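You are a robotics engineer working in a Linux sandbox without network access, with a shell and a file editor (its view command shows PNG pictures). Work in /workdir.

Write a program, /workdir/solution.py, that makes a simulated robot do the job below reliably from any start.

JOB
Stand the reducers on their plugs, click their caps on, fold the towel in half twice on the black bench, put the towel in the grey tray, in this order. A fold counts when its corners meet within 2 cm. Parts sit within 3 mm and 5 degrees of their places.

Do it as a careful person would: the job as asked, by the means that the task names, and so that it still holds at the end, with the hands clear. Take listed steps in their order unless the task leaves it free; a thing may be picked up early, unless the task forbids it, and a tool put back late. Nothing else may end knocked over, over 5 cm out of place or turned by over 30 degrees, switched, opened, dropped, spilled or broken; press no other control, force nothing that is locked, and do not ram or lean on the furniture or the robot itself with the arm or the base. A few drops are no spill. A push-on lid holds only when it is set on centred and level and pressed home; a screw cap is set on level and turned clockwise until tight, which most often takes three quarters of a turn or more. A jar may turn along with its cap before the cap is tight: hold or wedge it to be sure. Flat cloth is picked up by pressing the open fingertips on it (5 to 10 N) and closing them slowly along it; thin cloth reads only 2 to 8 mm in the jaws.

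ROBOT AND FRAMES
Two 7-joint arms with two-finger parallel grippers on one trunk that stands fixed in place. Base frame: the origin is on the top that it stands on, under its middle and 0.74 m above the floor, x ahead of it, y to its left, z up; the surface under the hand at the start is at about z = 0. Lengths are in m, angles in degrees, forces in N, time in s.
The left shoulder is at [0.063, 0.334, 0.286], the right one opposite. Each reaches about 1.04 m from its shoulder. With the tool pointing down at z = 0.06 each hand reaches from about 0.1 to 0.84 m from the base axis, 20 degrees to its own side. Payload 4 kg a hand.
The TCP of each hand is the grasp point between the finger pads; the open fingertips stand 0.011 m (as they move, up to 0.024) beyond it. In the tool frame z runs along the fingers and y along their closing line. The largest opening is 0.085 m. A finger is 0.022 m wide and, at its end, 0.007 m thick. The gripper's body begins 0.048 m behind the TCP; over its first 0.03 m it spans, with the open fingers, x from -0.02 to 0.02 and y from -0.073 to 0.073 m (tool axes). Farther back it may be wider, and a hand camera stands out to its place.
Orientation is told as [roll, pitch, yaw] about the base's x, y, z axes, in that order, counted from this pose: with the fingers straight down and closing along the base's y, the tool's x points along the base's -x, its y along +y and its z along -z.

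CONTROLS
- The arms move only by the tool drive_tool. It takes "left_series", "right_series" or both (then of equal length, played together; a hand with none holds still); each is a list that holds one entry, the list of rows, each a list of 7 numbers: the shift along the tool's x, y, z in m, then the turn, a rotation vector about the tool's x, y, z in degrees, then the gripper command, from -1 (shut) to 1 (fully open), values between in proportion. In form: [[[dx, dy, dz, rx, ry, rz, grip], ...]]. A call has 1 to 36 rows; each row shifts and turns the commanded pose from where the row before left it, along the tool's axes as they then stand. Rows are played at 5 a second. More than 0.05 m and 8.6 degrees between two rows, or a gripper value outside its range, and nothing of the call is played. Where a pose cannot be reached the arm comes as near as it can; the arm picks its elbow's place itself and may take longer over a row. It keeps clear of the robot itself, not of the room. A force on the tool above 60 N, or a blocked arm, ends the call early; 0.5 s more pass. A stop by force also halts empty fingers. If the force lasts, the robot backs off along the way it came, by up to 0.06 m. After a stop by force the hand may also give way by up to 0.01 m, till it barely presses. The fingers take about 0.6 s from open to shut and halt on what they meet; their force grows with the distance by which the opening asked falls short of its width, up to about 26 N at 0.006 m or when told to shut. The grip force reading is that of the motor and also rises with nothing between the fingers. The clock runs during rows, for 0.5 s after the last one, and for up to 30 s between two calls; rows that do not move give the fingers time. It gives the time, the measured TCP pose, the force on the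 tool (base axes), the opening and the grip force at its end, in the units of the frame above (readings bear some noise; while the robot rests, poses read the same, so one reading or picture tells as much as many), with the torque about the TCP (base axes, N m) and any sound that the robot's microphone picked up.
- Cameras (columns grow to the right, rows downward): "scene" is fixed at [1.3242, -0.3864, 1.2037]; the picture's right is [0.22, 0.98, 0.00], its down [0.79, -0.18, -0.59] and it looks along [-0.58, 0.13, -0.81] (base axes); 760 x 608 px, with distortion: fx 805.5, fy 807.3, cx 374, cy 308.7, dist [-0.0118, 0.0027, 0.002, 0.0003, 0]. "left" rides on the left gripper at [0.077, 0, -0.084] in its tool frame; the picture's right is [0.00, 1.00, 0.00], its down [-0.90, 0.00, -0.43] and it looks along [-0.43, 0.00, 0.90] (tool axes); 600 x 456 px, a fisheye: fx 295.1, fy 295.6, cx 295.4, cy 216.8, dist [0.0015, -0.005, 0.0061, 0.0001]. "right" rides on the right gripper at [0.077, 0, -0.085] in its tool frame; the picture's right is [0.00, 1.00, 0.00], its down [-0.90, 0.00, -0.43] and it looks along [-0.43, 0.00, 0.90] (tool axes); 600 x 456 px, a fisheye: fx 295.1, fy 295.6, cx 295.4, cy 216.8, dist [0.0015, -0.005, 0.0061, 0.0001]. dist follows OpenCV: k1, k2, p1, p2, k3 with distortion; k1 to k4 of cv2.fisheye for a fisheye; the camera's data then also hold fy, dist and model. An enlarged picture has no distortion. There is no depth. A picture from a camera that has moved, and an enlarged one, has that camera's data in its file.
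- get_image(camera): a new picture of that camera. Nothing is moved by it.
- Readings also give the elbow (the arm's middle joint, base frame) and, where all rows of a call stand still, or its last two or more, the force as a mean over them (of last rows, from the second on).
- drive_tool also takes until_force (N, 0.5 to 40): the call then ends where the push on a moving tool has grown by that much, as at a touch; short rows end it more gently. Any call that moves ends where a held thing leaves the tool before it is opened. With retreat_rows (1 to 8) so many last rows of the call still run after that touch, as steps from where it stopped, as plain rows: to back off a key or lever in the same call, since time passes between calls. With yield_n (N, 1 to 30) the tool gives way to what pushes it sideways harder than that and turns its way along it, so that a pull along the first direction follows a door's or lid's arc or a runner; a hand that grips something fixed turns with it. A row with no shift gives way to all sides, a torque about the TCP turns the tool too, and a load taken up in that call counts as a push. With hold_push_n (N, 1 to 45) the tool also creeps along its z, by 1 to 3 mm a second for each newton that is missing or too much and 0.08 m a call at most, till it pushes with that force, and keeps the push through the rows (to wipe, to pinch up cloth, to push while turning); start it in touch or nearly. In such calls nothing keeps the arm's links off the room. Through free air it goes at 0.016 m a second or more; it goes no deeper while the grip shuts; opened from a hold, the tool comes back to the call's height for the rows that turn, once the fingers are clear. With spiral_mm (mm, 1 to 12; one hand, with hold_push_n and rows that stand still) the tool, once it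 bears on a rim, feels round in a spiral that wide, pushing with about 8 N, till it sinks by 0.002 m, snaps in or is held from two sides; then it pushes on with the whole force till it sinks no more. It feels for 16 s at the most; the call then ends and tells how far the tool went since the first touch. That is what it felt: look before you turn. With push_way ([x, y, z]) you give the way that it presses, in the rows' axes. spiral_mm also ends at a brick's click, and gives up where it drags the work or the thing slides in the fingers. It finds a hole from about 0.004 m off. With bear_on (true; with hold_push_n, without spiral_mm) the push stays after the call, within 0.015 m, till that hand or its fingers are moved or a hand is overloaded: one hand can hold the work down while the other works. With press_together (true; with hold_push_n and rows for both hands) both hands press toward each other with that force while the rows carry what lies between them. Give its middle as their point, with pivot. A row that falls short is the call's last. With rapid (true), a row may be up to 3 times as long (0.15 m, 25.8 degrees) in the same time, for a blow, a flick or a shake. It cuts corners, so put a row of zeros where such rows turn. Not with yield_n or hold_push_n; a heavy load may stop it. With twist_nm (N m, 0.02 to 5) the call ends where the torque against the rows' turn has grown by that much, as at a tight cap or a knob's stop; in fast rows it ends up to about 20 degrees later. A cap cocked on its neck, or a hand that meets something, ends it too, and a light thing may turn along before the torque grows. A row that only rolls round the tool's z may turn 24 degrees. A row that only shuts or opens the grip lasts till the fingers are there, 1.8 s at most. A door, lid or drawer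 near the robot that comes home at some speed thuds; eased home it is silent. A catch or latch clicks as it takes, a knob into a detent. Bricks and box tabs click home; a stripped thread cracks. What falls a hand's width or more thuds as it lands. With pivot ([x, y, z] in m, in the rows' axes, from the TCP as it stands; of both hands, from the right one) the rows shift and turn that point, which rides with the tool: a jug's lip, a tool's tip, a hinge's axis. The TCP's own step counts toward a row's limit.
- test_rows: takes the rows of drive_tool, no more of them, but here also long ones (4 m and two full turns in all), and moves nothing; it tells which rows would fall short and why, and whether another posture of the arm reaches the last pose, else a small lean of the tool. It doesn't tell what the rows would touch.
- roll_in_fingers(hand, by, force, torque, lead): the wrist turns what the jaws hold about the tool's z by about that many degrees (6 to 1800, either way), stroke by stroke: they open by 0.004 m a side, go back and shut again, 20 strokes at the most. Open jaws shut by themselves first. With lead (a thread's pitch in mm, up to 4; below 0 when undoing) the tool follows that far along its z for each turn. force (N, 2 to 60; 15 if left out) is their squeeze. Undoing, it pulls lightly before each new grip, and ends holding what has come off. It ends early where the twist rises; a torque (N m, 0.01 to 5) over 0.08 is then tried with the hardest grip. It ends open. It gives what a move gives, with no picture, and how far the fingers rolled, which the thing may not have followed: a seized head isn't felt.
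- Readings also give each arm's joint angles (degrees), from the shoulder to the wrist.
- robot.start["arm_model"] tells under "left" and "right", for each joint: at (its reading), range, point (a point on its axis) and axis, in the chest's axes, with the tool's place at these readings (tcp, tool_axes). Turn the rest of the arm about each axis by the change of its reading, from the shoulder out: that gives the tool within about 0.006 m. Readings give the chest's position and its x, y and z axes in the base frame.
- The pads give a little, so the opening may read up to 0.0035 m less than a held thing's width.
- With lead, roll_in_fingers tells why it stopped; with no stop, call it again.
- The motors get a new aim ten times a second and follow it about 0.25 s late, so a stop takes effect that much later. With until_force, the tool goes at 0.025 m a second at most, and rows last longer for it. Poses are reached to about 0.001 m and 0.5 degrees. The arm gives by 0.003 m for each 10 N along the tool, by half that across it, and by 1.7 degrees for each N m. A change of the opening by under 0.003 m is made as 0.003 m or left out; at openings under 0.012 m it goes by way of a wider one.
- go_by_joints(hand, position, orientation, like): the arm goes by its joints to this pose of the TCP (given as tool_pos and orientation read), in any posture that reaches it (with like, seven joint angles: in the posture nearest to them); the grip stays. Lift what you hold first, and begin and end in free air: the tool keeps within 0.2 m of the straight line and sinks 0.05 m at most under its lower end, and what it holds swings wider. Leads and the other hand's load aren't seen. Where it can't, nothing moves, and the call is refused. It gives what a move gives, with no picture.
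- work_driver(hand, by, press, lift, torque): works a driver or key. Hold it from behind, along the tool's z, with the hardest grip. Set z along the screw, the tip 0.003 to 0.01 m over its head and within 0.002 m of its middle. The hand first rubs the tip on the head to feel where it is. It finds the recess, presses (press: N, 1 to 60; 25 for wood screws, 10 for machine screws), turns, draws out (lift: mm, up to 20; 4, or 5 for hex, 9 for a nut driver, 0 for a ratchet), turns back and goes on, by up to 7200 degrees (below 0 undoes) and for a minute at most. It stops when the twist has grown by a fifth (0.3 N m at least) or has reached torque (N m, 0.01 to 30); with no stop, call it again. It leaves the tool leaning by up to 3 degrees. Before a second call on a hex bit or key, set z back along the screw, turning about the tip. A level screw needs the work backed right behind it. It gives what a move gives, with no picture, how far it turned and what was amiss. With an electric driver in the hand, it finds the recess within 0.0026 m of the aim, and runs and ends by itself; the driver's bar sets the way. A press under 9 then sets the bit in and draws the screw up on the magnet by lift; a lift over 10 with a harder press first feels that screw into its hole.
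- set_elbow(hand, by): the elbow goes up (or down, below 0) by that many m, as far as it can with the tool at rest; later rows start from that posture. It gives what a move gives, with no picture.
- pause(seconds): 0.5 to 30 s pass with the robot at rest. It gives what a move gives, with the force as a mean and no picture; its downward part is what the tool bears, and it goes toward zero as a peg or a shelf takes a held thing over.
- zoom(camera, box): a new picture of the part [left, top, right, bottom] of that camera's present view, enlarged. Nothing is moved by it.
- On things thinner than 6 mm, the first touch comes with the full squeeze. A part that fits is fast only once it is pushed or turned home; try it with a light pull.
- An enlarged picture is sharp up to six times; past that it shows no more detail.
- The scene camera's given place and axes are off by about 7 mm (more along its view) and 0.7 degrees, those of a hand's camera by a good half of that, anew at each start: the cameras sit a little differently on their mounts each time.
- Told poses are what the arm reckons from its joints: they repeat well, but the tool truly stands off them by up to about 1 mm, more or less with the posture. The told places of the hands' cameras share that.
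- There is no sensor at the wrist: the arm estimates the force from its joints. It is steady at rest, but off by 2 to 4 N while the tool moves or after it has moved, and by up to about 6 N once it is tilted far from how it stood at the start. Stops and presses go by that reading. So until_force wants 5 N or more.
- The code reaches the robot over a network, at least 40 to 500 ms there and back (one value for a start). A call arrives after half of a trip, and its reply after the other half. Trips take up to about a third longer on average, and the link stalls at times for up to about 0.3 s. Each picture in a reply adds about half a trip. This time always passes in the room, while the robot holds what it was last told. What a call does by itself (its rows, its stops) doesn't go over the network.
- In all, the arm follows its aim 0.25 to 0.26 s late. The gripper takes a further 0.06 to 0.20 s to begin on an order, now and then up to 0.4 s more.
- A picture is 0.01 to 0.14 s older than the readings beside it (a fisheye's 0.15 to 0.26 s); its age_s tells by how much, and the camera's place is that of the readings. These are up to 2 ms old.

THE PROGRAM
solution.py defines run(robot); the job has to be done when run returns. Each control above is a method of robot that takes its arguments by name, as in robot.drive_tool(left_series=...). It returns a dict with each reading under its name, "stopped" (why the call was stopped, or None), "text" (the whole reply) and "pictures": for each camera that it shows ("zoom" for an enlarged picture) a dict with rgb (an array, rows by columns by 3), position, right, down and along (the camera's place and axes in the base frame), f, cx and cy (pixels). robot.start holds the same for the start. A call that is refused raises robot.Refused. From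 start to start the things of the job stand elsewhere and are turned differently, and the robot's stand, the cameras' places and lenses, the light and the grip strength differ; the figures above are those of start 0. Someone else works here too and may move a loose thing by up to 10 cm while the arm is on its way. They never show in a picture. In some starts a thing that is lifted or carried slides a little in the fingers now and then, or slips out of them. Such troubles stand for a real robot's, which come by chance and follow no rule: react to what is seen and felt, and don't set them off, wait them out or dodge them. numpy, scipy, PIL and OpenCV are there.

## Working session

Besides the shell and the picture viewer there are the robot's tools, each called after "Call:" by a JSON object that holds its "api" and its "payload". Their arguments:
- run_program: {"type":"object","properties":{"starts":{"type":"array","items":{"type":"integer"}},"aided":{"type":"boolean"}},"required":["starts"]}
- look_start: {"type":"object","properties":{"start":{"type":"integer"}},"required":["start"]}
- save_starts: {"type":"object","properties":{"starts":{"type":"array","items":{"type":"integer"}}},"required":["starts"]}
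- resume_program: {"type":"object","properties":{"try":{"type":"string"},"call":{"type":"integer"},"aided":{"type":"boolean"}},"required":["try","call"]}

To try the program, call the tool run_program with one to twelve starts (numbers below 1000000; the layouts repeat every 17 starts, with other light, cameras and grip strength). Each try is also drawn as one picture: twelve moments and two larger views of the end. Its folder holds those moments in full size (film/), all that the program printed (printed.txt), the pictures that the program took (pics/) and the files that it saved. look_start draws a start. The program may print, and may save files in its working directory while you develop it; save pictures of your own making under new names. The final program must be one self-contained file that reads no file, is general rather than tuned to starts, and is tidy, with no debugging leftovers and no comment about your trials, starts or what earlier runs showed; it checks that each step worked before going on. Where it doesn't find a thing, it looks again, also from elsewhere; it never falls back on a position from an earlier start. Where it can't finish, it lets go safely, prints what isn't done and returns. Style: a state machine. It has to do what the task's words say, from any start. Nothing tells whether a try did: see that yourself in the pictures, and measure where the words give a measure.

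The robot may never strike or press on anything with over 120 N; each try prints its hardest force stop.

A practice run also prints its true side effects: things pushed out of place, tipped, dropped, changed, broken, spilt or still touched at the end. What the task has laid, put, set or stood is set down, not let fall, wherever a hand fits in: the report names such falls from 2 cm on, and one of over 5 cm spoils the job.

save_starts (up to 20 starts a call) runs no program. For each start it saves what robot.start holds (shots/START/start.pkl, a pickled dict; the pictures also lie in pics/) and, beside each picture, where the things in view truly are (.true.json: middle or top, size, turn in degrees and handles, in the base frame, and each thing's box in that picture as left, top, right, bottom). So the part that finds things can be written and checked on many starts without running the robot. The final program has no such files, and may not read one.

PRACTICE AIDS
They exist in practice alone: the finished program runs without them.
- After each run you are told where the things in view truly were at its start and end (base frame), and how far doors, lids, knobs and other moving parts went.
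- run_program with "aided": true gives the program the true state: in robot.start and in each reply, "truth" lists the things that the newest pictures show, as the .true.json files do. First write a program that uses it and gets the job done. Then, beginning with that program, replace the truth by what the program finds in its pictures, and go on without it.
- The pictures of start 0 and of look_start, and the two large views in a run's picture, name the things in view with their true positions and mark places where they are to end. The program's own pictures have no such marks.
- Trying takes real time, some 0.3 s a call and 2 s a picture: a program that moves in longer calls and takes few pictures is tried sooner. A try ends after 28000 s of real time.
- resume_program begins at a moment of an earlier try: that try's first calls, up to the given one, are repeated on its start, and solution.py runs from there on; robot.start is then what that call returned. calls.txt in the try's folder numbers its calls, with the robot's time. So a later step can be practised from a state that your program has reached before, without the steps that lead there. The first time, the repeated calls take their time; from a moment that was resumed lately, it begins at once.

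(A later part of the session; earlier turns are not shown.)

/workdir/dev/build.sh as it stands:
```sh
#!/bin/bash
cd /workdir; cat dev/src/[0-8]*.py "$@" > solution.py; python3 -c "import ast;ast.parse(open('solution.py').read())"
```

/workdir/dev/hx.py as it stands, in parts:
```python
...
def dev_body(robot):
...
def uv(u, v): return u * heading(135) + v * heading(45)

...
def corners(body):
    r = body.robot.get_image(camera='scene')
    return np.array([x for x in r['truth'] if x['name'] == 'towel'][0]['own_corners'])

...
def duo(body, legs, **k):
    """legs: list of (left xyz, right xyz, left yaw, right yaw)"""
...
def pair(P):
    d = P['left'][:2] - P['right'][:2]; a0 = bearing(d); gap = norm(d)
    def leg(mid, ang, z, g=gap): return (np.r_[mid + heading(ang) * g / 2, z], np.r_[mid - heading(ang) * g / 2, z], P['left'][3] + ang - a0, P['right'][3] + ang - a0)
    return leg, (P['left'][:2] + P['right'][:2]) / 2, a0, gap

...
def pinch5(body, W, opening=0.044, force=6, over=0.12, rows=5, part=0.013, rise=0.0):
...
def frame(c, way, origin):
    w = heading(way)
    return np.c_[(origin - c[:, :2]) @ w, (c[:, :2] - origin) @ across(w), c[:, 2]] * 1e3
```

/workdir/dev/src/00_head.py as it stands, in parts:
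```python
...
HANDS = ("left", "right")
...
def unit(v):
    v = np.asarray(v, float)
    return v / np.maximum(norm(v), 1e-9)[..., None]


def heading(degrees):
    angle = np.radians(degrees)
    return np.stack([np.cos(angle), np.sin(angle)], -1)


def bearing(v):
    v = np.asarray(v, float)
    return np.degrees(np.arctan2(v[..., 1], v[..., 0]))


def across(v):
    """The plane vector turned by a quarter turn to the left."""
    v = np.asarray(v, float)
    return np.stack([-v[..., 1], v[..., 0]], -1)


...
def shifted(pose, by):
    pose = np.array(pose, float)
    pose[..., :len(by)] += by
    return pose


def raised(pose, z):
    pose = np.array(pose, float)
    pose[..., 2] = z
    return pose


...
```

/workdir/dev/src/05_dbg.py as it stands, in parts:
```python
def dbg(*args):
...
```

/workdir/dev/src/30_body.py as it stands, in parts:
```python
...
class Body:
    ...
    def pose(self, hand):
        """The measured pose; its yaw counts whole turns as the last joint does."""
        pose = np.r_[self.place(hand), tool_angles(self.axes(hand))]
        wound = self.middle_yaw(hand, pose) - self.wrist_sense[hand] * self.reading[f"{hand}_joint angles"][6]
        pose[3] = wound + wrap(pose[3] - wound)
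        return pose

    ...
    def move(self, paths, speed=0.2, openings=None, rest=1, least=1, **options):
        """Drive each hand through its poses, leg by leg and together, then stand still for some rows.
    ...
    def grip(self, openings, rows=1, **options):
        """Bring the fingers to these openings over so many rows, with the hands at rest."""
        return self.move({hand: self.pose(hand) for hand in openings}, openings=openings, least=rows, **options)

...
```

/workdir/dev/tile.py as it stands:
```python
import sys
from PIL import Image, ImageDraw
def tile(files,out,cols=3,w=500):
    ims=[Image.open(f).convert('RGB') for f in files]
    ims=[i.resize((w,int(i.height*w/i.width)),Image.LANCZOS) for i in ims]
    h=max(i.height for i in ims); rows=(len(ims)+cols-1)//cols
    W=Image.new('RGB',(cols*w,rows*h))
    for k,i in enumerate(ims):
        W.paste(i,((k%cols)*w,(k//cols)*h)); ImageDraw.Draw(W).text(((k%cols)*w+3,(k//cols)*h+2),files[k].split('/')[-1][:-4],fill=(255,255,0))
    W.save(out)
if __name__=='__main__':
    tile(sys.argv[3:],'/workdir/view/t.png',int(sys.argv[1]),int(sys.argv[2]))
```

```bash
cd /workdir; ls runs; cat runs/025_start1/dbg.txt; ls runs/025_start1/pics | tail -40 | grep png | tr '\n' ' '; python3 dev/tile.py 2 600 runs/031_start1/pics/466_left.png runs/031_start1/pics/467_right.png runs/031_start1/pics/470_right.png runs/031_start1/pics/460_scene.png
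```

```text
002_start4
003_start1
004_start1
005_start1
006_start1
007_start1
008_start1
009_start1
010_start1
011_start1
012_start1
013_start1
014_start1
015_start1
016_start1
017_start1
018_start1
019_start1
020_start1
021_start1
022_start1
023_start1
024_start1
025_start1
026_start1
027_start1
028_start1
029_start1
030_start1
031_start1
622.6 (11) part l [0.380 -0.046 0.026 134.7 0.600 -0.100] F [-0.300 -1.3 5.9] w10.5 r [0.564 -0.230 0.026 134.9 0.400 0.400] F [-0.500 1.5 5.8] w11.2  
   moved [[-8.0 -14.0 0.000] [-10.0 -12.0 0.000] [12.0 7.0 0.000] [15.0 8.0 0.000]]
623.8 (14) risen l [0.380 -0.046 0.026 134.7 0.400 -0.100] F [0.300 -1.3 2.4] w10.5 r [0.563 -0.230 0.026 134.9 0.300 0.300] F [0.000 1.3 3.5] w10.7  
629.9 (23) shut l [0.379 -0.047 0.026 134.8 0.500 0.100] F [0.300 -2.2 2.4] w2.7 r [0.563 -0.230 0.026 134.9 0.100 -0.000] F [-0.300 0.500 3.6] w2.7  
   moved [[-9.0 -11.0 0.000] [-11.0 -13.0 0.000] [14.0 10.0 0.000] [18.0 10.0 0.000]]
  towel [[0.703 -0.120 0.001] [0.496 0.086 0.001] [0.244 -0.159 0.005] [0.452 -0.362 0.001]] sides [0.292 0.351 0.291 0.349] diag [0.461 0.450] {'centre': [0.473, -0.142, 0.003], 'top_z': 0.017, 'lies_open': 0.89}
  towel [[0.703 -0.120 0.001] [0.496 0.086 0.001] [0.244 -0.159 0.005] [0.452 -0.362 0.001]] sides [0.292 0.351 0.291 0.349] diag [0.461 0.450] {'centre': [0.473, -0.142, 0.003], 'top_z': 0.017, 'lies_open': 0.89}
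633.5 (32) duo l [0.380 -0.047 0.242 134.8 -0.100 0.100] F [-2.3 -1.5 -0.900] w2.7 r [0.562 -0.230 0.242 135.0 0.100 0.100] F [0.000 1.4 0.300] w2.7  
  towel [[0.579 -0.238 0.036] [0.369 -0.045 0.039] [0.353 -0.051 0.042] [0.576 -0.231 0.045]] sides [0.285 0.017 0.287 0.012] diag [0.293 0.278] {'centre': [0.473, -0.14, 0.129], 'top_z': 0.233, 'lies_open': 0.09}
   meet 0-3 [3.0 -7.0 -9.0] 1-2 [16.0 6.0 -3.0] 0-1 [210.0 -193.0 -3.0] 3-2 [223.0 -180.0 3.0] max 293.4
636.6 (38) duo l [0.342 0.030 0.234 159.6 -0.200 -0.100] F [-0.800 -1.0 -1.2] w2.7 r [0.586 -0.060 0.234 159.5 -0.000 -0.100] F [-1.7 1.7 1.5] w2.7  
640.8 (48) duo l [0.260 -0.196 0.032 159.6 -0.300 -0.100] F [-0.600 -0.300 1.6] w3.2 r [0.503 -0.285 0.032 160.0 0.000 -0.200] F [-0.800 1.6 3.2] w2.7  
  towel [[0.583 -0.121 0.009] [0.308 -0.021 0.001] [0.299 -0.029 0.001] [0.570 -0.129 0.010]] sides [0.293 0.012 0.289 0.015] diag [0.299 0.284] {'centre': [0.413, -0.16, 0.003], 'top_z': 0.023, 'lies_open': 0.5}
   meet 0-3 [13.0 8.0 -1.0] 1-2 [9.0 8.0 0.000] 0-1 [275.0 -100.0 8.0] 3-2 [271.0 -100.0 9.0] max 298.6
  towel [[0.583 -0.121 0.009] [0.308 -0.021 0.001] [0.299 -0.029 0.001] [0.570 -0.129 0.010]] sides [0.293 0.012 0.289 0.015] diag [0.299 0.284] {'centre': [0.413, -0.16, 0.003], 'top_z': 0.023, 'lies_open': 0.5}
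  towel [[0.583 -0.121 0.009] [0.308 -0.021 0.001] [0.299 -0.029 0.001] [0.570 -0.129 0.010]] sides [0.293 0.012 0.289 0.015] diag [0.299 0.284] {'centre': [0.413, -0.16, 0.003], 'top_z': 0.023, 'lies_open': 0.5}
  towel [[0.583 -0.121 0.009] [0.308 -0.021 0.001] [0.299 -0.029 0.001] [0.570 -0.129 0.010]] sides [0.293 0.012 0.289 0.015] diag [0.299 0.284] {'centre': [0.413, -0.16, 0.003], 'top_z': 0.018, 'lies_open': 0.52}
   meet 0-3 [13.0 8.0 -1.0] 1-2 [9.0 8.0 0.000] 0-1 [275.0 -100.0 8.0] 3-2 [271.0 -100.0 9.0] max 298.6
  towel [[0.583 -0.121 0.009] [0.308 -0.021 0.001] [0.299 -0.029 0.001] [0.570 -0.129 0.010]] sides [0.293 0.012 0.289 0.015] diag [0.299 0.284] {'centre': [0.413, -0.16, 0.003], 'top_z': 0.018, 'lies_open': 0.52}
  towel [[0.583 -0.121 0.009] [0.308 -0.021 0.001] [0.299 -0.029 0.001] [0.570 -0.129 0.010]] sides [0.293 0.012 0.289 0.015] diag [0.299 0.284] {'centre': [0.413, -0.16, 0.003], 'top_z': 0.018, 'lies_open': 0.52}
  towel [[0.583 -0.121 0.009] [0.308 -0.021 0.001] [0.299 -0.029 0.001] [0.570 -0.129 0.010]] sides [0.293 0.012 0.289 0.015] diag [0.299 0.284] {'centre': [0.413, -0.16, 0.003], 'top_z': 0.018, 'lies_open': 0.52}
445_right.png 446_scene.png 447_scene.png 452_scene.png 455_scene.png 456_left.png 457_right.png 459_scene.png 462_scene.png 463_left.png 464_right.png 467_scene.png 468_left.png 469_right.png 472_right.png 
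```

View /workdir/view/t.png

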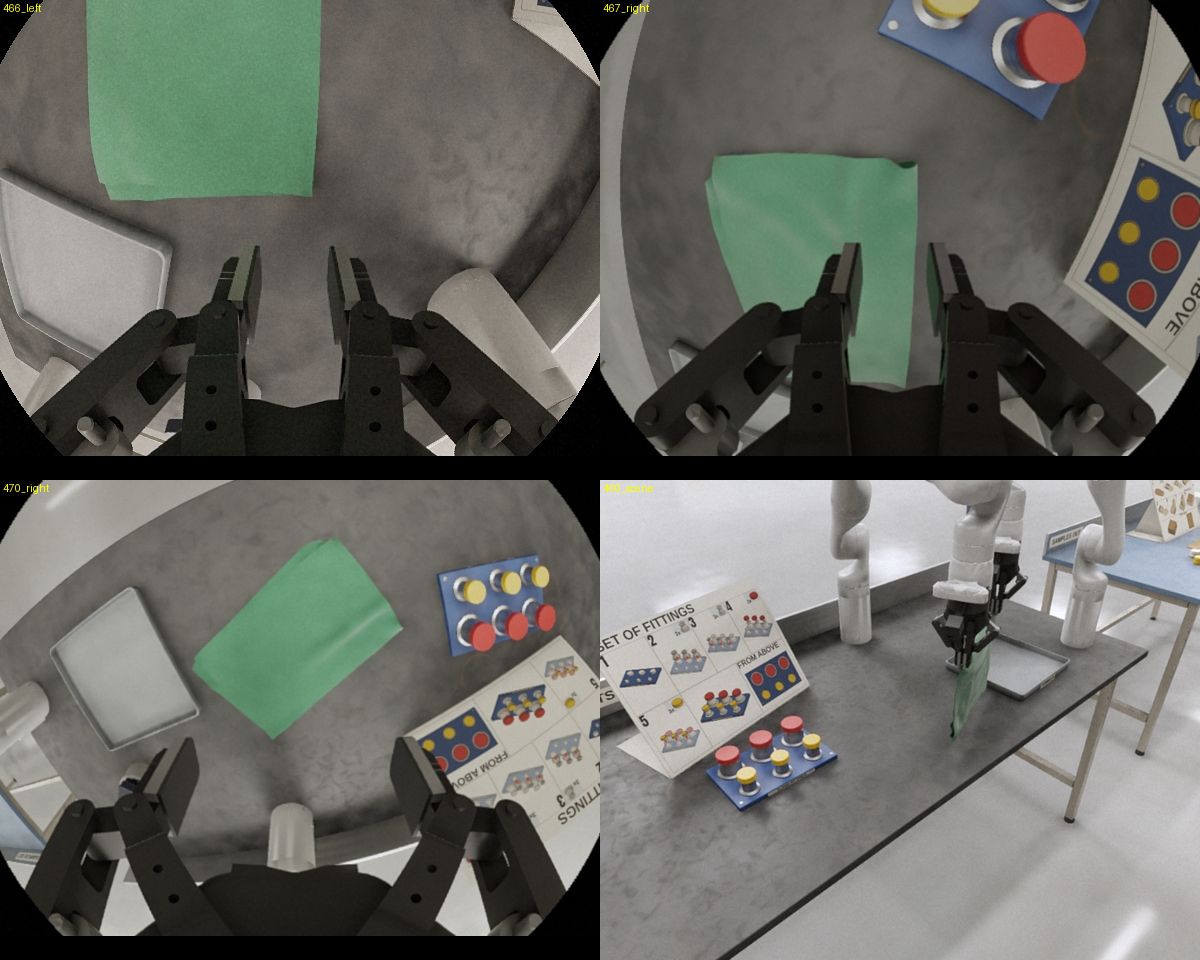

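```bash
cd /workdir; python3 - <<'E'
from PIL import Image
fs=['025_start1/pics/456_left','025_start1/pics/457_right','025_start1/pics/463_left','025_start1/pics/464_right']
W=Image.new('RGB',(1400,1000))
for k,f in enumerate(fs):
    W.paste(Image.open('runs/'+f+'.png').crop((160,130,440,330)).resize((700,500),Image.BICUBIC),(k%2*700,k//2*500))
W.save('view/t.png')
E
```

```text
(no output)
```

View /workdir/view/t.png

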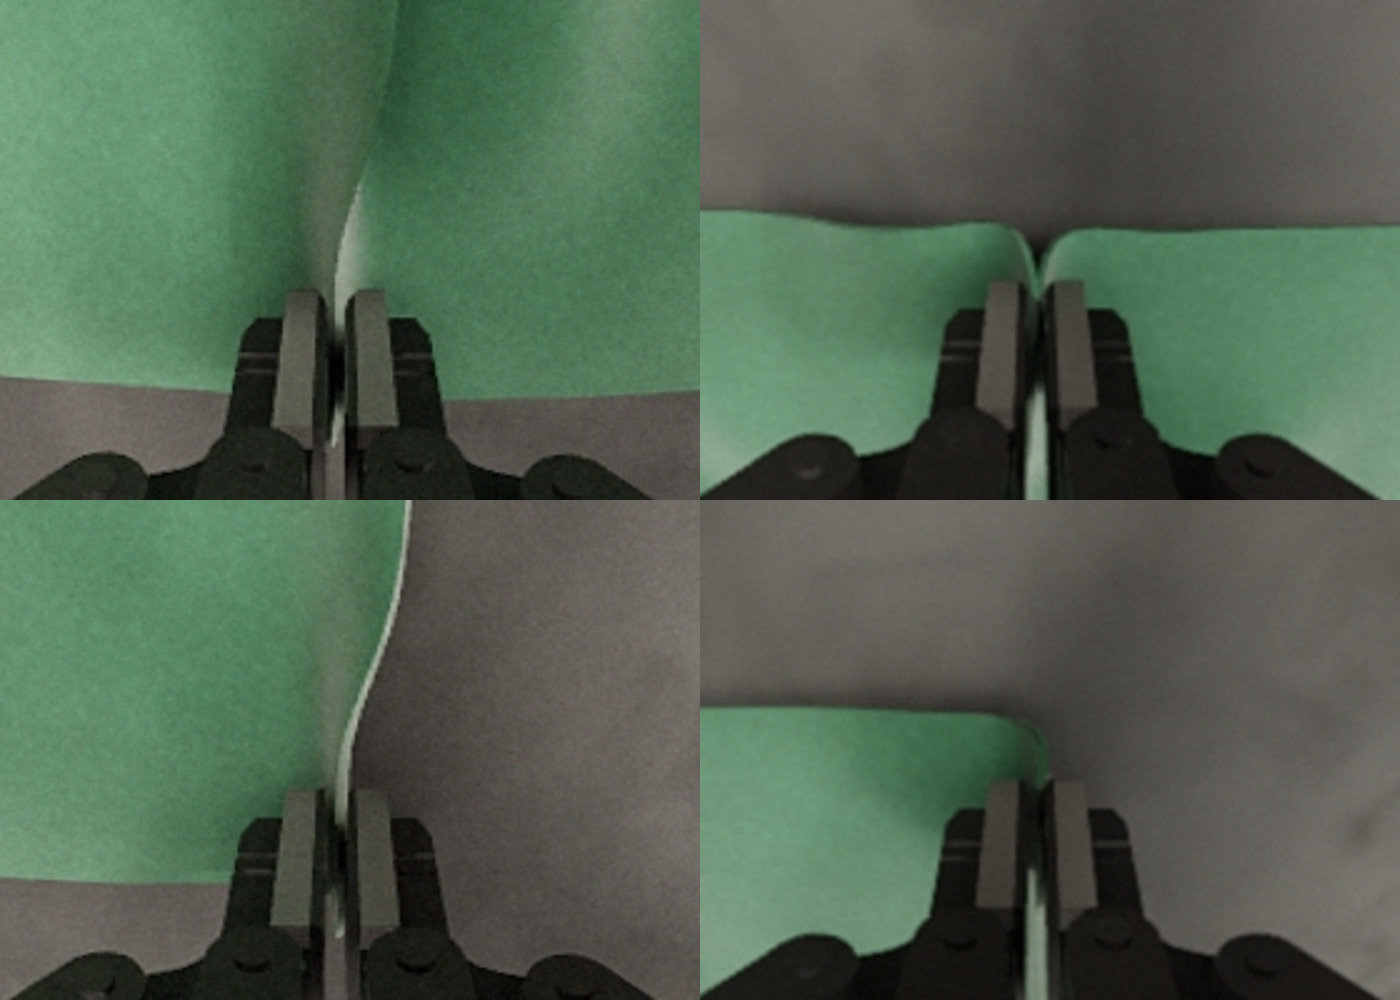

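```bash
cd /workdir; cat runs/026_start1/dbg.txt | cut -c1-260; for r in 027 028 029 030; do echo == $r; cat runs/${r}_start1/dbg.txt | cut -c1-260; done; ls runs/026_start1/pics/*.png | tail -16
```

```text
outline [[0.239 -0.206] [0.517 -0.307] [0.584 -0.122] [0.304 -0.018]] stray 4.5 [295.8 196.8 298.5 199.5] 0
{'left': (array([ 0.43714866, -0.08878764]), np.float64(250.45276493652395)), 'right': (array([ 0.38190484, -0.24438359]), np.float64(70.45276493652395))}
664.6 (71) part l [0.438 -0.090 0.027 250.7 -0.300 -0.300] F [-0.900 0.000 6.1] w10.7 r [0.383 -0.244 0.026 70.1 0.100 0.300] F [0.000 3.1 4.5] w10.5  
   moved [[-16.0 6.0 0.000] [22.0 -2.0 0.000] [27.0 1.0 0.000] [-16.0 6.0 1.000]]
665.8 (74) risen l [0.438 -0.090 0.027 250.7 -0.300 -0.300] F [-0.100 -0.300 4.5] w10.7 r [0.382 -0.244 0.026 70.1 0.200 0.200] F [1.0 1.5 2.6] w10.5  
671.9 (84) shut l [0.437 -0.090 0.026 250.7 -0.200 -0.500] F [-0.400 0.000 3.7] w4.0 r [0.382 -0.244 0.026 70.1 0.100 0.300] F [-0.400 0.700 1.6] w3.2  
   moved [[-19.0 6.0 0.000] [22.0 -2.0 0.000] [27.0 2.0 0.000] [-19.0 6.0 1.000]]
  towel [[0.564 -0.115 0.009] [0.330 -0.023 0.001] [0.326 -0.027 0.001] [0.551 -0.123 0.011]] sides [0.252 0.006 0.245 0.015] diag [0.254 0.243] {'centre': [0.413, -0.158, 0.004], 'top_z': 0.026, 'lies_open': 0.45}
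  towel [[0.564 -0.115 0.009] [0.330 -0.023 0.001] [0.326 -0.027 0.001] [0.551 -0.123 0.011]] sides [0.252 0.006 0.245 0.015] diag [0.254 0.243] {'centre': [0.413, -0.158, 0.004], 'top_z': 0.026, 'lies_open': 0.45}
675.1 (98) duo l [0.437 -0.089 0.201 250.7 -0.000 0.200] F [-0.600 -1.1 -2.0] w4.0 r [0.383 -0.244 0.203 70.3 -0.200 -0.500] F [0.600 3.5 1.3] w3.2  
  towel [[0.464 -0.074 0.065] [0.438 -0.068 0.062] [0.451 -0.079 0.047] [0.455 -0.088 0.053]] sides [0.027 0.023 0.012 0.021] diag [0.023 0.028] {'centre': [0.414, -0.158, 0.12], 'top_z': 0.199, 'lies_open': 0.08}
   meet 0-3 [9.0 14.0 12.0] 1-2 [-13.0 11.0 15.0] 0-1 [26.0 -6.0 3.0] 3-2 [4.0 -9.0 6.0] max 27.7
678.4 (113) duo l [0.553 -0.027 0.185 280.5 0.200 -0.100] F [0.700 -1.2 1.4] w3.5 r [0.581 -0.187 0.184 99.9 0.100 -0.000] F [0.800 0.800 0.100] w3.2  
682.0 (126) duo l [0.366 -0.060 0.033 280.5 0.100 -0.200] F [3.3 -3.3 0.500] w3.5 r [0.394 -0.221 0.033 99.9 0.000 0.000] F [1.2 3.0 1.5] w3.2  
  towel [[0.484 -0.019 0.001] [0.456 -0.021 0.002] [0.479 -0.021 0.003] [0.476 -0.036 0.012]] sides [0.028 0.023 0.018 0.022] diag [0.006 0.027] {'centre': [0.431, -0.122, 0.005], 'top_z': 0.029, 'lies_open': 0.25}
   meet 0-3 [8.0 17.0 -11.0] 1-2 [-23.0 0.000 -1.0] 0-1 [28.0 2.0 -1.0] 3-2 [-3.0 -15.0 9.0] max 28.1
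  towel [[0.484 -0.019 0.001] [0.456 -0.021 0.002] [0.479 -0.021 0.003] [0.476 -0.036 0.012]] sides [0.028 0.023 0.018 0.022] diag [0.006 0.027] {'centre': [0.431, -0.122, 0.005], 'top_z': 0.029, 'lies_open': 0.25}
  towel [[0.484 -0.019 0.001] [0.456 -0.021 0.002] [0.479 -0.021 0.003] [0.476 -0.036 0.012]] sides [0.028 0.023 0.018 0.022] diag [0.006 0.027] {'centre': [0.431, -0.122, 0.005], 'top_z': 0.029, 'lies_open': 0.25}
  towel [[0.488 -0.019 0.001] [0.459 -0.021 0.002] [0.481 -0.021 0.003] [0.479 -0.037 0.013]] sides [0.029 0.022 0.019 0.023] diag [0.008 0.028] {'centre': [0.431, -0.122, 0.006], 'top_z': 0.035, 'lies_open': 0.26}
   meet 0-3 [9.0 18.0 -12.0] 1-2 [-22.0 0.000 -1.0] 0-1 [29.0 2.0 -1.0] 3-2 [-2.0 -16.0 10.0] max 29.1
  towel [[0.488 -0.019 0.001] [0.459 -0.021 0.002] [0.481 -0.021 0.003] [0.479 -0.037 0.013]] sides [0.029 0.022 0.019 0.023] diag [0.008 0.028] {'centre': [0.431, -0.122, 0.006], 'top_z': 0.035, 'lies_open': 0.26}
  towel [[0.488 -0.019 0.001] [0.459 -0.021 0.002] [0.481 -0.021 0.003] [0.479 -0.037 0.013]] sides [0.029 0.022 0.019 0.023] diag [0.008 0.028] {'centre': [0.431, -0.122, 0.006], 'top_z': 0.035, 'lies_open': 0.26}
outline [[0.524 -0.212] [0.490 -0.018] [0.335 -0.039] [0.374 -0.235]] stray 6.5 [197.1 156.5 200.0 152.3] 0
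== 027
622.1 (11) part l [0.510 0.083 0.026 179.4 0.500 -0.600] F [1.3 -2.9 6.2] w8.8 r [0.698 -0.105 0.026 269.2 0.200 0.000] F [-4.0 3.5 6.3] w11.2  
   moved [[-9.0 2.0 0.000] [4.0 -14.0 0.000] [6.0 4.0 0.000] [10.0 5.0 0.000]]
623.6 (15) risen l [0.507 0.086 0.026 179.5 -0.100 -0.200] F [-0.600 0.200 3.3] w13.2 r [0.700 -0.109 0.026 269.0 0.000 0.000] F [0.100 0.600 1.5] w10.5  
625.0 (18) shut l [0.507 0.086 0.026 179.5 -0.100 -0.200] F [-1.1 0.400 0.900] w2.0 r [0.700 -0.109 0.026 269.0 0.000 0.000] F [0.000 0.700 1.1] w0.5 stopped in row 1 (right hand): the held thing left the tool; the comma 
   moved [[2.0 5.0 0.000] [2.0 -13.0 0.000] [6.0 6.0 0.000] [11.0 9.0 0.000]]
  towel [[0.714 -0.104 0.001] [0.510 0.086 0.001] [0.236 -0.163 0.005] [0.445 -0.363 0.001]] sides [0.279 0.370 0.289 0.373] diag [0.482 0.454] {'centre': [0.476, -0.13, 0.001], 'top_z': 0.013, 'lies_open': 0.99}
  towel [[0.714 -0.104 0.001] [0.510 0.086 0.001] [0.236 -0.163 0.005] [0.445 -0.363 0.001]] sides [0.279 0.370 0.289 0.373] diag [0.482 0.454] {'centre': [0.476, -0.13, 0.001], 'top_z': 0.013, 'lies_open': 0.99}
== 028
edge
629.7 (22) shut l [0.484 0.057 0.026 134.0 0.100 -0.100] F [-1.4 0.700 3.2] w2.7 r [0.669 -0.130 0.026 133.3 0.000 0.000] F [-0.300 0.300 1.7] w2.5  
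   moved [[-10.0 -11.0 0.000] [-12.0 -11.0 0.000] [12.0 10.0 0.000] [14.0 9.0 0.000]]
631.0 (25) up l [0.484 0.057 0.079 134.0 0.200 -0.100] F [1.1 2.3 -1.4] w2.7 r [0.669 -0.130 0.080 133.3 -0.100 0.000] F [0.400 0.800 2.2] w2.5  
  towel [[0.671 -0.139 0.001] [0.498 0.079 0.004] [0.258 -0.150 0.005] [0.466 -0.351 0.001]] sides [0.278 0.332 0.289 0.295] diag [0.413 0.431] {'centre': [0.495, -0.123, 0.003], 'top_z': 0.028, 'lies_open': 0.9}
  towel [[0.671 -0.139 0.001] [0.498 0.079 0.004] [0.258 -0.150 0.005] [0.466 -0.351 0.001]] sides [0.278 0.332 0.289 0.295] diag [0.413 0.431] {'centre': [0.495, -0.123, 0.003], 'top_z': 0.028, 'lies_open': 0.9}
across
649.6 (59) shut l [0.496 0.046 0.026 86.1 0.300 -0.100] F [1.0 1.0 3.4] w2.0 r [0.642 -0.137 0.027 177.2 -0.000 0.100] F [-0.700 2.5 0.100] w0.8  
   moved [[2.0 10.0 0.000] [-19.0 -4.0 6.0] [5.0 7.0 0.000] [7.0 8.0 0.000]]
650.9 (63) up l [0.496 0.047 0.080 86.1 0.400 -0.100] F [-0.300 -1.3 -0.600] w1.5 r [0.642 -0.138 0.080 177.2 -0.000 0.100] F [-0.300 2.2 0.400] w0.8  
  towel [[0.674 -0.143 0.003] [0.479 0.070 0.001] [0.268 -0.134 0.005] [0.472 -0.341 0.001]] sides [0.289 0.294 0.291 0.283] diag [0.406 0.411] {'centre': [0.502, -0.114, 0.002], 'top_z': 0.017, 'lies_open': 0.86}
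  towel [[0.674 -0.143 0.003] [0.479 0.070 0.001] [0.268 -0.134 0.005] [0.472 -0.341 0.001]] sides [0.289 0.294 0.291 0.283] diag [0.406 0.411] {'centre': [0.502, -0.114, 0.002], 'top_z': 0.017, 'lies_open': 0.86}
across loaded
667.1 (93) shut l [0.481 0.039 0.026 88.4 0.200 0.400] F [2.3 -2.1 5.8] w0.0 r [0.645 -0.138 0.026 179.1 -0.100 0.500] F [-3.9 3.6 6.5] w5.5  
   moved [[2.0 -9.0 0.000] [-9.0 -5.0 0.000] [6.0 0.000 0.000] [15.0 11.0 0.000]]
668.5 (97) up l [0.478 0.042 0.075 88.4 0.000 -0.100] F [1.2 1.2 0.500] w0.0 r [0.646 -0.142 0.077 178.5 0.200 0.200] F [1.4 0.800 1.4] w2.5  
  towel [[0.676 -0.169 0.013] [0.492 0.056 0.002] [0.286 -0.142 0.005] [0.511 -0.324 0.001]] sides [0.291 0.286 0.289 0.227] diag [0.391 0.380] {'centre': [0.518, -0.115, 0.004], 'top_z': 0.028, 'lies_open': 0.77}
  towel [[0.676 -0.169 0.013] [0.492 0.056 0.002] [0.286 -0.142 0.005] [0.511 -0.324 0.001]] sides [0.291 0.286 0.289 0.227] diag [0.391 0.380] {'centre': [0.518, -0.115, 0.004], 'top_z': 0.028, 'lies_open': 0.77}
deep bis
688.9 (134) shut l [0.490 0.019 0.026 176.5 0.500 -0.100] F [0.300 -0.500 1.5] w2.7 r [0.642 -0.167 0.026 266.3 0.100 0.100] F [-0.100 1.1 1.4] w2.0  
   moved [[-23.0 -4.0 -12.0] [-4.0 -23.0 -1.0] [15.0 -9.0 0.000] [21.0 -3.0 0.000]]
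690.2 (137) up l [0.490 0.019 0.079 176.5 0.200 0.000] F [0.400 -0.100 -1.2] w2.0 r [0.642 -0.168 0.080 266.3 0.200 0.000] F [1.5 2.2 1.7] w2.0  
  towel [[0.672 -0.169 0.008] [0.496 0.058 0.002] [0.316 -0.154 0.005] [0.553 -0.321 0.001]] sides [0.287 0.278 0.290 0.193] diag [0.356 0.383] {'centre': [0.538, -0.111, 0.004], 'top_z': 0.033, 'lies_open': 0.74}
  towel [[0.672 -0.169 0.008] [0.496 0.058 0.002] [0.316 -0.154 0.005] [0.553 -0.321 0.001]] sides [0.287 0.278 0.290 0.193] diag [0.356 0.383] {'centre': [0.538, -0.111, 0.004], 'top_z': 0.033, 'lies_open': 0.74}
bis
702.5 (159) shut l [0.496 0.043 0.025 179.0 0.400 -0.300] F [-0.100 0.000 5.1] w2.5 r [0.662 -0.169 0.026 270.0 0.000 -0.200] F [0.100 0.200 6.0] w2.0  
   moved [[-9.0 -4.0 -7.0] [2.0 -15.0 -1.0] [21.0 5.0 0.000] [19.0 3.0 0.000]]
703.8 (163) up l [0.495 0.044 0.076 179.0 0.200 0.000] F [-1.0 1.7 -0.400] w2.5 r [0.661 -0.168 0.077 269.9 -0.100 0.000] F [0.700 0.900 2.1] w2.0  
  towel [[0.687 -0.159 0.001] [0.483 0.043 0.001] [0.353 -0.140 0.004] [0.590 -0.306 0.001]] sides [0.287 0.224 0.289 0.176] diag [0.335 0.365] {'centre': [0.566, -0.093, 0.004], 'top_z': 0.039, 'lies_open': 0.71}
  towel [[0.687 -0.159 0.001] [0.483 0.043 0.001] [0.353 -0.140 0.004] [0.590 -0.306 0.001]] sides [0.287 0.224 0.289 0.176] diag [0.335 0.365] {'centre': [0.566, -0.093, 0.004], 'top_z': 0.039, 'lies_open': 0.71}
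bis
717.5 (191) shut l [0.486 0.030 0.026 184.8 0.400 -0.400] F [-0.100 0.100 5.2] w2.5 r [0.678 -0.159 0.026 275.7 0.400 0.200] F [0.500 0.200 6.5] w2.0  
   moved [[-10.0 0.000 -1.0] [2.0 -13.0 -1.0] [6.0 18.0 0.000] [-1.0 8.0 0.000]]
718.9 (196) up l [0.485 0.030 0.076 184.8 0.000 -0.200] F [-1.1 0.000 -2.2] w2.5 r [0.676 -0.159 0.077 275.7 0.300 0.400] F [-1.0 2.5 1.0] w2.0  
  towel [[0.701 -0.155 0.001] [0.480 0.035 0.002] [0.369 -0.110 0.004] [0.601 -0.284 0.001]] sides [0.291 0.183 0.290 0.163] diag [0.335 0.341] {'centre': [0.578, -0.078, 0.004], 'top_z': 0.033, 'lies_open': 0.66}
  towel [[0.701 -0.155 0.001] [0.480 0.035 0.002] [0.369 -0.110 0.004] [0.601 -0.284 0.001]] sides [0.291 0.183 0.290 0.163] diag [0.335 0.341] {'centre': [0.578, -0.078, 0.004], 'top_z': 0.033, 'lies_open': 0.66}
== 029
628.3 (26) shut l [0.379 -0.046 0.026 134.7 0.200 -0.200] F [-0.600 -0.400 1.9] w2.7 r [0.563 -0.230 0.027 134.9 -0.300 -0.400] F [-1.4 2.8 2.7] w2.7  
   moved [14.8 17.0 -14.1 -20.5]
== 030
628.3 (20) shut l [0.379 -0.046 0.026 134.7 0.200 -0.200] F [-0.600 -0.400 1.9] w2.7 r [0.563 -0.230 0.027 134.9 -0.300 -0.400] F [-1.4 2.8 2.7] w2.7  
   moved [14.8 17.0 -14.1 -20.5]
225 0 0 0.040 F -0.495 hang [[3.5 10.6 -6.0] [-7.8 10.6 -4.0]] laid [[-9.2 12.0 -2.0] [-12.0 9.2 0.000]] len [181.2 179.8 167.8 172.0] [8.0 1.0 1.0 10.0] [2.7 2.7]
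45 0 0 0.040 F 2.1 hang [[4.2 9.9 -6.0] [-7.1 8.5 -2.0]] laid [[-5.7 11.3 3.0] [-3.5 7.8 -4.0]] len [168.9 175.2 178.8 174.5] [4.0 3.0 7.0 1.0] [2.7 3.2]
225 0.004 0 0.040 F 1.3 hang [[2.8 9.9 -6.0] [-7.1 7.1 -2.0]] laid [[-12.7 11.3 -2.0] [-10.6 7.8 0.000]] len [179.8 179.1 168.5 167.1] [9.0 1.0 1.0 11.0] [2.7 2.7]
45 0.004 0 0.040 F 1.5 hang [[2.1 9.2 -6.0] [-7.8 7.8 -1.000]] laid [[-3.5 12.0 3.0] [-1.4 7.1 -4.0]] len [171.0 177.4 178.8 174.5] [4.0 3.0 7.0 1.0] [2.7 2.7]
225 0.004 40 0.040 F 2.5 hang [[0.707 9.2 -7.0] [-6.4 6.4 -1.0]] laid [[-12.0 10.6 0.000] [-5.7 5.7 0.000]] len [192.5 194.0 188.3 180.5] [11.0 1.0 1.0 11.0] [2.7 2.7]
45 0.004 40 0.040 F 0.990 hang [[2.1 10.6 -5.0] [-6.4 7.8 0.000]] laid [[-9.2 10.6 3.0] [-7.1 7.1 -3.0]] len [208.5 207.1 214.1 217.7] [4.0 3.0 6.0 1.0] [2.7 2.7]
225 0.004 0 0.000 F 1.3 hang [[2.1 9.2 -7.0] [-8.5 7.1 -2.0]] laid [[-14.8 7.8 -7.0] [-11.3 5.7 0.000]] len [179.1 179.1 167.8 164.3] [4.0 1.0 1.0 11.0] [3.2 2.7]
45 0.004 0 0.100 F 3.3 hang [[2.1 9.2 -6.0] [-7.8 7.8 -1.000]] laid [[-4.2 11.3 3.0] [-2.1 7.8 -4.0]] len [171.0 177.4 179.5 175.2] [4.0 3.0 7.0 1.0] [2.7 3.2]
runs/026_start1/pics/474_right.png
runs/026_start1/pics/476_right.png
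runs/026_start1/pics/477_scene.png
runs/026_start1/pics/482_scene.png
runs/026_start1/pics/485_scene.png
runs/026_start1/pics/486_left.png
runs/026_start1/pics/487_right.png
runs/026_start1/pics/489_scene.png
runs/026_start1/pics/492_scene.png
runs/026_start1/pics/493_left.png
runs/026_start1/pics/494_right.png
runs/026_start1/pics/497_scene.png
runs/026_start1/pics/498_left.png
runs/026_start1/pics/499_right.png
runs/026_start1/pics/502_right.png
```

```bash
cd /workdir; for e in 8 9 10 11 12; do echo "== e$e"; cat dev/e$e.py; done; for r in 019 020 021 022; do echo == $r; grep -v '^  towel' runs/${r}_start1/dbg.txt | cut -c1-230; grep '^  towel' runs/${r}_start1/dbg.txt | tail -1 | cut -c1-250; done
```

```text
== e8

def run(robot):
    body = dev_body(robot)
    body.elbow_up('right')
    P = take(body, {'left': 2})
    body.move({'left': shifted(P['left'], 0.06 * heading(150))}, speed=0.1)
    P = take(body, {'right': 3}); P['left'] = body.pose('left')
    towel(body); towel(body, 'left'); towel(body, 'right')
    yl, yr = P['left'][3], P['right'][3]
    d = P['left'][:2] - P['right'][:2]; a0 = bearing(d); gap = norm(d); dbg(a0, gap)
    def leg(mid, ang, z, gap): return (np.r_[mid + heading(ang) * gap / 2, z], np.r_[mid - heading(ang) * gap / 2, z], yl + ang - a0, yr + ang - a0)
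    duo(body, [leg(uv(-0.42, 0.2), 135, 0.2, gap), leg(uv(-0.42, 0.36), 135, 0.4, gap)], speed=0.15, rest=3)
    gap = stretch(body, gap, lambda g: leg(uv(-0.42, 0.36), 135, 0.4, g))
    duo(body, [leg(uv(-0.42, 0.45), 135, 0.39, gap)], speed=0.1, rest=3)
    towel(body)
    duo(body, [leg(uv(-0.42, 0.35), 135, 0.30, gap), leg(uv(-0.42, 0.2), 135, 0.14, gap), leg(uv(-0.42, 0.07), 135, 0.02, gap), leg(uv(-0.42, 0.05), 135, 0.008, gap)], speed=0.12)
    towel(body); towel(body, 'left'); towel(body, 'right')
    body.grip({h: 0.02 for h in HANDS})
    body.move({h: raised(body.pose(h), 0.15) for h in HANDS})
    park(body, 'left'); top(body, 'right', uv(-0.43, 0.27))
== e9

def run(robot):
    body = dev_body(robot)
    c0 = corners(body)
    P = take(body, {'left': 1, 'right': 0})
    towel(body, 'left'); c = towel(body, 'right')
    A = [P['left'][:2], P['right'][:2]]; Y = np.array([P['left'][3], P['right'][3]])
    ax = unit(c[2, :2] - c[1, :2] + c[3, :2] - c[0, :2]); side = unit(A[0] - A[1]); gap = norm(A[0] - A[1])
    mid = (c[2, :2] + c[3, :2]) / 2 - 0.012 * ax
    B = [mid + side * gap / 2, mid - side * gap / 2]
    Y1 = Y + [-90, 90]
    Y1 = Y + [90, -90]
    dbg(Y, Y1, [bis(c0, k) for k in range(4)])
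    arch(body, A, B, Y, Y + 0.5 * (Y1 - Y), 0.14, upto=0.7); towel(body); towel(body, 'left'); towel(body, 'right')
    arch(body, A, B, Y, Y + 0.5 * (Y1 - Y), 0.14, start=0.7); meet(towel(body)); towel(body, 'left'); towel(body, 'right')
    release(body)
    meet(towel(body)); towel(body, 'left'); towel(body, 'right')
    park(body, 'left'); top(body, 'right', uv(-0.43, 0.17))
== e10

def run(robot):
    body = dev_body(robot)
    c0 = corners(body)
    ax = unit(c0[2, :2] - c0[1, :2] + c0[3, :2] - c0[0, :2]); side = unit(c0[1, :2] - c0[0, :2])
    P = pinch2(body, {'left': (c0[1, :2] - 0.013 * side, bearing(ax)), 'right': (c0[0, :2] + 0.013 * side, bearing(ax))}, 0.04, 0.016, False, 8, 0.2)
    towel(body, 'left'); c = towel(body, 'right')
    A = [P['left'][:2], P['right'][:2]]; Y = np.array([P['left'][3], P['right'][3]])
    gap = norm(A[0] - A[1])
    mid = (c[2, :2] + c[3, :2]) / 2 - 0.016 * ax
    B = [mid + side * gap / 2, mid - side * gap / 2]
    dbg(Y, gap)
    arch(body, A, B, Y, Y, 0.14, upto=0.7); towel(body); towel(body, 'left'); towel(body, 'right')
    arch(body, A, B, Y, Y, 0.14, start=0.7); meet(towel(body)); towel(body, 'left'); towel(body, 'right')
    release(body)
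    meet(towel(body)); towel(body, 'left'); towel(body, 'right')
    park(body, 'left'); top(body, 'right', uv(-0.43, 0.17))
== e11

def run(robot):
    body = dev_body(robot)
    c0 = corners(body)
    side = unit(c0[1, :2] - c0[0, :2] + c0[2, :2] - c0[3, :2]); a = bearing(side)
    P = pinch4(body, {'left': ((c0[1, :2] + c0[2, :2]) / 2 - 0.014 * side, a), 'right': ((c0[0, :2] + c0[3, :2]) / 2 + 0.014 * side, a)}, over=0.2)
    towel(body, 'left'); c = towel(body, 'right')
    if min(body.width(h) for h in HANDS) < 0.0006: return
    leg, mid, a0, gap = pair(P)
    duo(body, [leg(mid, a0, 0.22)], speed=0.12, rest=3); meet(towel(body))
    ang = 160
    lay(body, leg, uv(-0.44, 0.1), ang, ang + 90, 0.18)
    meet(towel(body)); towel(body, 'left'); towel(body, 'right')
    release(body, 0.03)
    meet(towel(body)); towel(body, 'left'); towel(body, 'right')
    park(body, 'left'); top(body, 'right', uv(-0.43, 0.17))
== e12

def run(robot):
    body = dev_body(robot)
    over = 0.2
    for k, (opening, force, rows, inset, off) in enumerate([(0.04, 5, 12, 0.014, 0), (0.026, 6, 8, 0.014, 0.01), (0.026, 6, 8, 0.03, -0.01), (0.04, 6, 12, 0.03, 0.0), (0.055, 6, 16, 0.014, 0.02), (0.04, 8, 5, 0.022, -0.02)]):
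        c0 = corners(body)
        side = unit(c0[1, :2] - c0[0, :2] + c0[2, :2] - c0[3, :2]); a = bearing(side); ax = across(side)
        W = {'left': ((c0[1, :2] + c0[2, :2]) / 2 - inset * side + off * ax, a), 'right': ((c0[0, :2] + c0[3, :2]) / 2 + inset * side + off * ax, a)}
        P = {h: np.r_[w[0], tip_reach(opening) + 0.001, w[1], 0, 0] for h, w in W.items()}
        body.move({h: [raised(body.pose(h), over), raised(P[h], over), raised(P[h], 0.04)] for h in P}, openings={h: opening for h in P}, rest=1)
        over = 0.045
        body.move(P, speed=0.06, rest=1)
        body.stay(list(P), 5, hold_push_n=force); f = [body.force(h)[2] for h in HANDS]; z = [body.place(h)[2] * 1e3 for h in HANDS]
        body.grip({h: 0.0 for h in P}, rows=rows, hold_push_n=force)
        c = corners(body); d = (c - c0)[:, :2] @ ax * 1e3
        dbg(opening, force, rows, inset, 'F', f, 'z', z, 'w', [body.width(h) * 1e3 for h in HANDS], 'L', d[1], d[2], 'R', d[0], d[3], 'sides', norm(c0 - np.roll(c0, -1, 0))[[1, 3]], 't', body.reading['time'])
        body.robot.get_image(camera='left'); body.robot.get_image(camera='right')
        body.move({h: raised(body.pose(h), 0.0255) for h in P}, speed=0.05)
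        body.grip({h: opening + 0.006 for h in P}, rows=6, hold_push_n=3)
        body.move({h: raised(body.pose(h), 0.045) for h in P})
    towel(body); towel(body, 'left'); towel(body, 'right')
== 019
625.3 (143) shut l [0.509 0.084 0.025 179.5 0.200 -0.900] F [1.6 -3.7 8.7] w2.0 r [0.699 -0.104 0.026 269.0 0.200 0.100] F [-2.2 3.8 7.4] w5.5  
[179.6 268.9] [269.6 178.9] [179.0 -90.7 -0.403 89.3]
630.6 (162) duo l [0.332 -0.081 0.129 210.5 0.300 0.200] F [0.700 1.6 -0.800] w2.0 r [0.527 -0.277 0.131 237.8 0.200 -0.000] F [0.700 2.0 2.6] w0.0 stopped in row 15 (right hand): the held thing left the tool; the comm 
633.3 (175) duo l [0.256 -0.157 0.032 224.5 0.100 0.100] F [-2.2 -0.600 1.1] w2.0 r [0.449 -0.352 0.032 223.9 -0.100 0.200] F [-0.100 1.2 1.2] w0.0  
   meet 0-3 [78.0 235.0 9.0] 1-2 [55.0 49.0 4.0] 0-1 [274.0 39.0 2.0] 3-2 [251.0 -147.0 -3.0] max 340.6
   meet 0-3 [78.0 235.0 9.0] 1-2 [50.0 61.0 1.0] 0-1 [279.0 28.0 5.0] 3-2 [251.0 -146.0 -3.0] max 340.9
  towel [[0.530 -0.118 0.010] [0.251 -0.146 0.005] [0.201 -0.207 0.004] [0.452 -0.353 0.001]] sides [0.280 0.079 0.290 0.248] diag [0.341 0.289] {'centre': [0.389, -0.175, 0.004], 'top_z': 0.02, 'lies_open': 0.56}
== 020
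625.3 (21) shut l [0.505 0.076 0.026 133.6 0.300 -0.400] F [-1.9 0.400 8.3] w4.7 r [0.693 -0.111 0.025 133.6 0.200 0.100] F [-1.1 0.300 8.0] w2.5  
[133.6 133.6] 0.266
630.9 (38) duo l [0.335 -0.086 0.130 133.6 -0.000 -0.200] F [0.600 1.4 -0.500] w2.5 r [0.522 -0.276 0.129 133.6 -0.100 -0.200] F [-0.500 1.3 3.7] w2.5  
633.5 (54) duo l [0.262 -0.155 0.032 133.6 0.200 0.200] F [-1.0 -0.300 1.3] w2.5 r [0.448 -0.344 0.032 133.6 -0.100 0.400] F [-0.300 0.600 1.7] w2.5  
   meet 0-3 [17.0 14.0 6.0] 1-2 [25.0 23.0 5.0] 0-1 [203.0 -206.0 -3.0] 3-2 [211.0 -197.0 -4.0] max 292.4
   meet 0-3 [39.0 33.0 6.0] 1-2 [33.0 32.0 1.0] 0-1 [212.0 -205.0 1.0] 3-2 [206.0 -206.0 -4.0] max 299.9
  towel [[0.475 -0.342 0.007] [0.263 -0.137 0.006] [0.230 -0.169 0.005] [0.436 -0.375 0.001]] sides [0.295 0.046 0.291 0.051] diag [0.300 0.294] {'centre': [0.401, -0.208, 0.002], 'top_z': 0.021, 'lies_open': 0.52}
== 021
618.9 (5) down l [0.379 -0.045 0.026 134.8 -0.100 -0.100] F [-0.700 0.700 1.8] w40.5 r [0.563 -0.230 0.026 134.7 0.100 0.300] F [-0.400 1.6 1.4] w40.5  
622.5 (10) shut l [0.379 -0.046 0.025 134.9 0.400 -0.100] F [-1.4 1.3 8.0] w0.0 r [0.565 -0.230 0.026 134.9 0.600 0.100] F [-0.600 1.8 8.2] w0.0  
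623.8 (14) duo l [0.379 -0.045 0.072 134.9 0.100 -0.100] F [-1.5 0.600 -0.800] w0.0 r [0.563 -0.231 0.071 134.9 0.000 0.200] F [0.600 0.800 1.0] w0.0 stopped in row 3 (right hand): the held thing left the tool; the comma 
   meet 0-3 [272.0 256.0 0.000] 1-2 [273.0 260.0 -4.0] 0-1 [204.0 -209.0 0.000] 3-2 [205.0 -205.0 -4.0] max 479.7
627.5 (18) duo l [0.316 0.039 0.245 159.9 0.200 0.000] F [0.500 0.400 0.100] w0.0 r [0.561 -0.050 0.243 159.7 0.200 -0.100] F [-0.100 -0.400 0.900] w0.0  
631.9 (21) duo l [0.230 -0.195 0.032 159.4 -0.300 -0.100] F [-1.3 0.700 -0.800] w0.0 r [0.476 -0.284 0.032 159.7 -0.100 0.300] F [-0.600 1.2 1.9] w0.0  
   meet 0-3 [272.0 256.0 0.000] 1-2 [273.0 260.0 -4.0] 0-1 [204.0 -209.0 0.000] 3-2 [205.0 -205.0 -4.0] max 479.7
   meet 0-3 [272.0 256.0 0.000] 1-2 [273.0 260.0 -4.0] 0-1 [204.0 -209.0 0.000] 3-2 [205.0 -205.0 -4.0] max 479.7
  towel [[0.708 -0.114 0.001] [0.504 0.095 0.001] [0.231 -0.165 0.005] [0.436 -0.370 0.001]] sides [0.292 0.377 0.290 0.374] diag [0.480 0.470] {'centre': [0.469, -0.142, 0.002], 'top_z': 0.013, 'lies_open': 0.98}
== 022
618.9 (5) down l [0.379 -0.045 0.026 134.8 -0.100 -0.100] F [-0.700 0.700 1.8] w40.5 r [0.563 -0.230 0.026 134.7 0.100 0.300] F [-0.400 1.6 1.4] w40.5  
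619.9 (6) pressed l [0.379 -0.046 0.024 134.8 0.000 -0.100] F [-0.700 0.900 3.6] w40.5 r [0.563 -0.230 0.024 134.7 0.100 0.300] F [0.400 0.900 4.1] w40.8  
623.3 (12) shut l [0.380 -0.046 0.026 134.7 0.500 -0.400] F [-0.200 -0.200 7.3] w2.5 r [0.564 -0.231 0.026 135.1 0.300 -0.100] F [-1.2 -0.500 7.4] w2.0  
626.7 (21) duo l [0.380 -0.047 0.239 134.8 -0.400 0.000] F [0.000 0.800 -1.2] w2.5 r [0.562 -0.231 0.240 135.0 -0.100 0.400] F [-0.400 2.5 1.4] w2.0  
   meet 0-3 [20.0 -32.0 26.0] 1-2 [31.0 -15.0 -6.0] 0-1 [206.0 -202.0 20.0] 3-2 [217.0 -185.0 -12.0] max 321.6
629.9 (27) duo l [0.316 0.039 0.244 159.7 -0.100 0.200] F [-1.0 1.4 0.100] w2.5 r [0.563 -0.050 0.243 160.0 -0.200 -0.200] F [0.100 1.8 -0.100] w2.0  
634.2 (37) duo l [0.233 -0.196 0.033 159.7 0.000 0.000] F [-0.700 1.6 1.6] w2.5 r [0.476 -0.284 0.033 160.0 0.200 0.000] F [-1.6 1.7 1.6] w2.0  
   meet 0-3 [21.0 -30.0 -9.0] 1-2 [23.0 8.0 -19.0] 0-1 [259.0 -125.0 -4.0] 3-2 [261.0 -87.0 -14.0] max 306.2
   meet 0-3 [21.0 -31.0 -9.0] 1-2 [23.0 8.0 -19.0] 0-1 [259.0 -125.0 -4.0] 3-2 [261.0 -86.0 -14.0] max 306.2
  towel [[0.556 -0.152 0.001] [0.297 -0.027 0.005] [0.274 -0.035 0.024] [0.535 -0.121 0.010]] sides [0.288 0.031 0.275 0.039] diag [0.306 0.256] {'centre': [0.383, -0.164, 0.003], 'top_z': 0.024, 'lies_open': 0.52}
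```

```bash
cd /workdir; cat > dev/e19.py <<'E'

def run(robot):
    body = dev_body(robot)
    k = corners(body)[:, :2]; c0 = corners(body)
    side = unit(k[1] - k[0]); a = bearing(side); back = unit(k[2] - k[1] + k[3] - k[0]); back = across(side) * np.sign(across(side) @ back)
    d = 0.032
    W = {'left': (k[1] + d * back - 0.014 * side, a), 'right': (k[0] + d * back + 0.014 * side, a)}
    P = pinch5(body, W, over=0.2, rise=0.004, force=7)
    dbg('   moved', frame(corners(body), 225, 0) - frame(c0, 225, 0))
    body.robot.get_image(camera='left'); body.robot.get_image(camera='right')
    leg, mid, a0, gap = pair(P)
    H = 0.39 - d - 0.02
    ang = 160; s = heading(70); F = uv(-0.44, 0.1) - 0.02 * s
    duo(body, [leg(mid - 0.05 * heading(45), a0, 0.2), leg(F + 0.24 * s, ang, H + 0.025)], speed=0.12, rest=4)
    c = corners(body); dbg('hang', frame(c, 250, F))
    duo(body, [leg(F + 0.17 * s, ang, H - 0.02), leg(F - 0.015 * s, ang, H - 0.195)], speed=0.1, rest=2)
    c = corners(body); dbg('half', frame(c, 250, F))
    duo(body, [leg(F + 0.11 * s, ang, 0.04)], speed=0.1, rest=2)
    c = corners(body); dbg('back', frame(c, 250, F))
    body.robot.get_image(camera='left'); body.robot.get_image(camera='right')
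    E = (c[2, :2] + c[3, :2]) / 2 + 0.008 * s
    duo(body, [leg(E - d * s, ang, 0.025), leg(E - d * s, ang, 0.004)], speed=0.06, rest=1)
    c = corners(body); dbg('down', frame(c, 250, F))
    body.robot.get_image(camera='left'); body.robot.get_image(camera='right')
    body.grip({h: 0.044 for h in HANDS}, rows=4, rest=1)
    c = corners(body); dbg('open', frame(c, 250, F))
    body.robot.get_image(camera='left'); body.robot.get_image(camera='right')
    body.move({h: [shifted(body.pose(h), [0, 0, 0.03]), raised(body.pose(h), 0.12)] for h in HANDS}, speed=0.12)
    c = corners(body); dbg('free', frame(c, 250, F))
    body.robot.get_image(camera='left'); body.robot.get_image(camera='right')
E
./dev/build.sh dev/hx.py dev/e19.py
```

```text
(no output)
```

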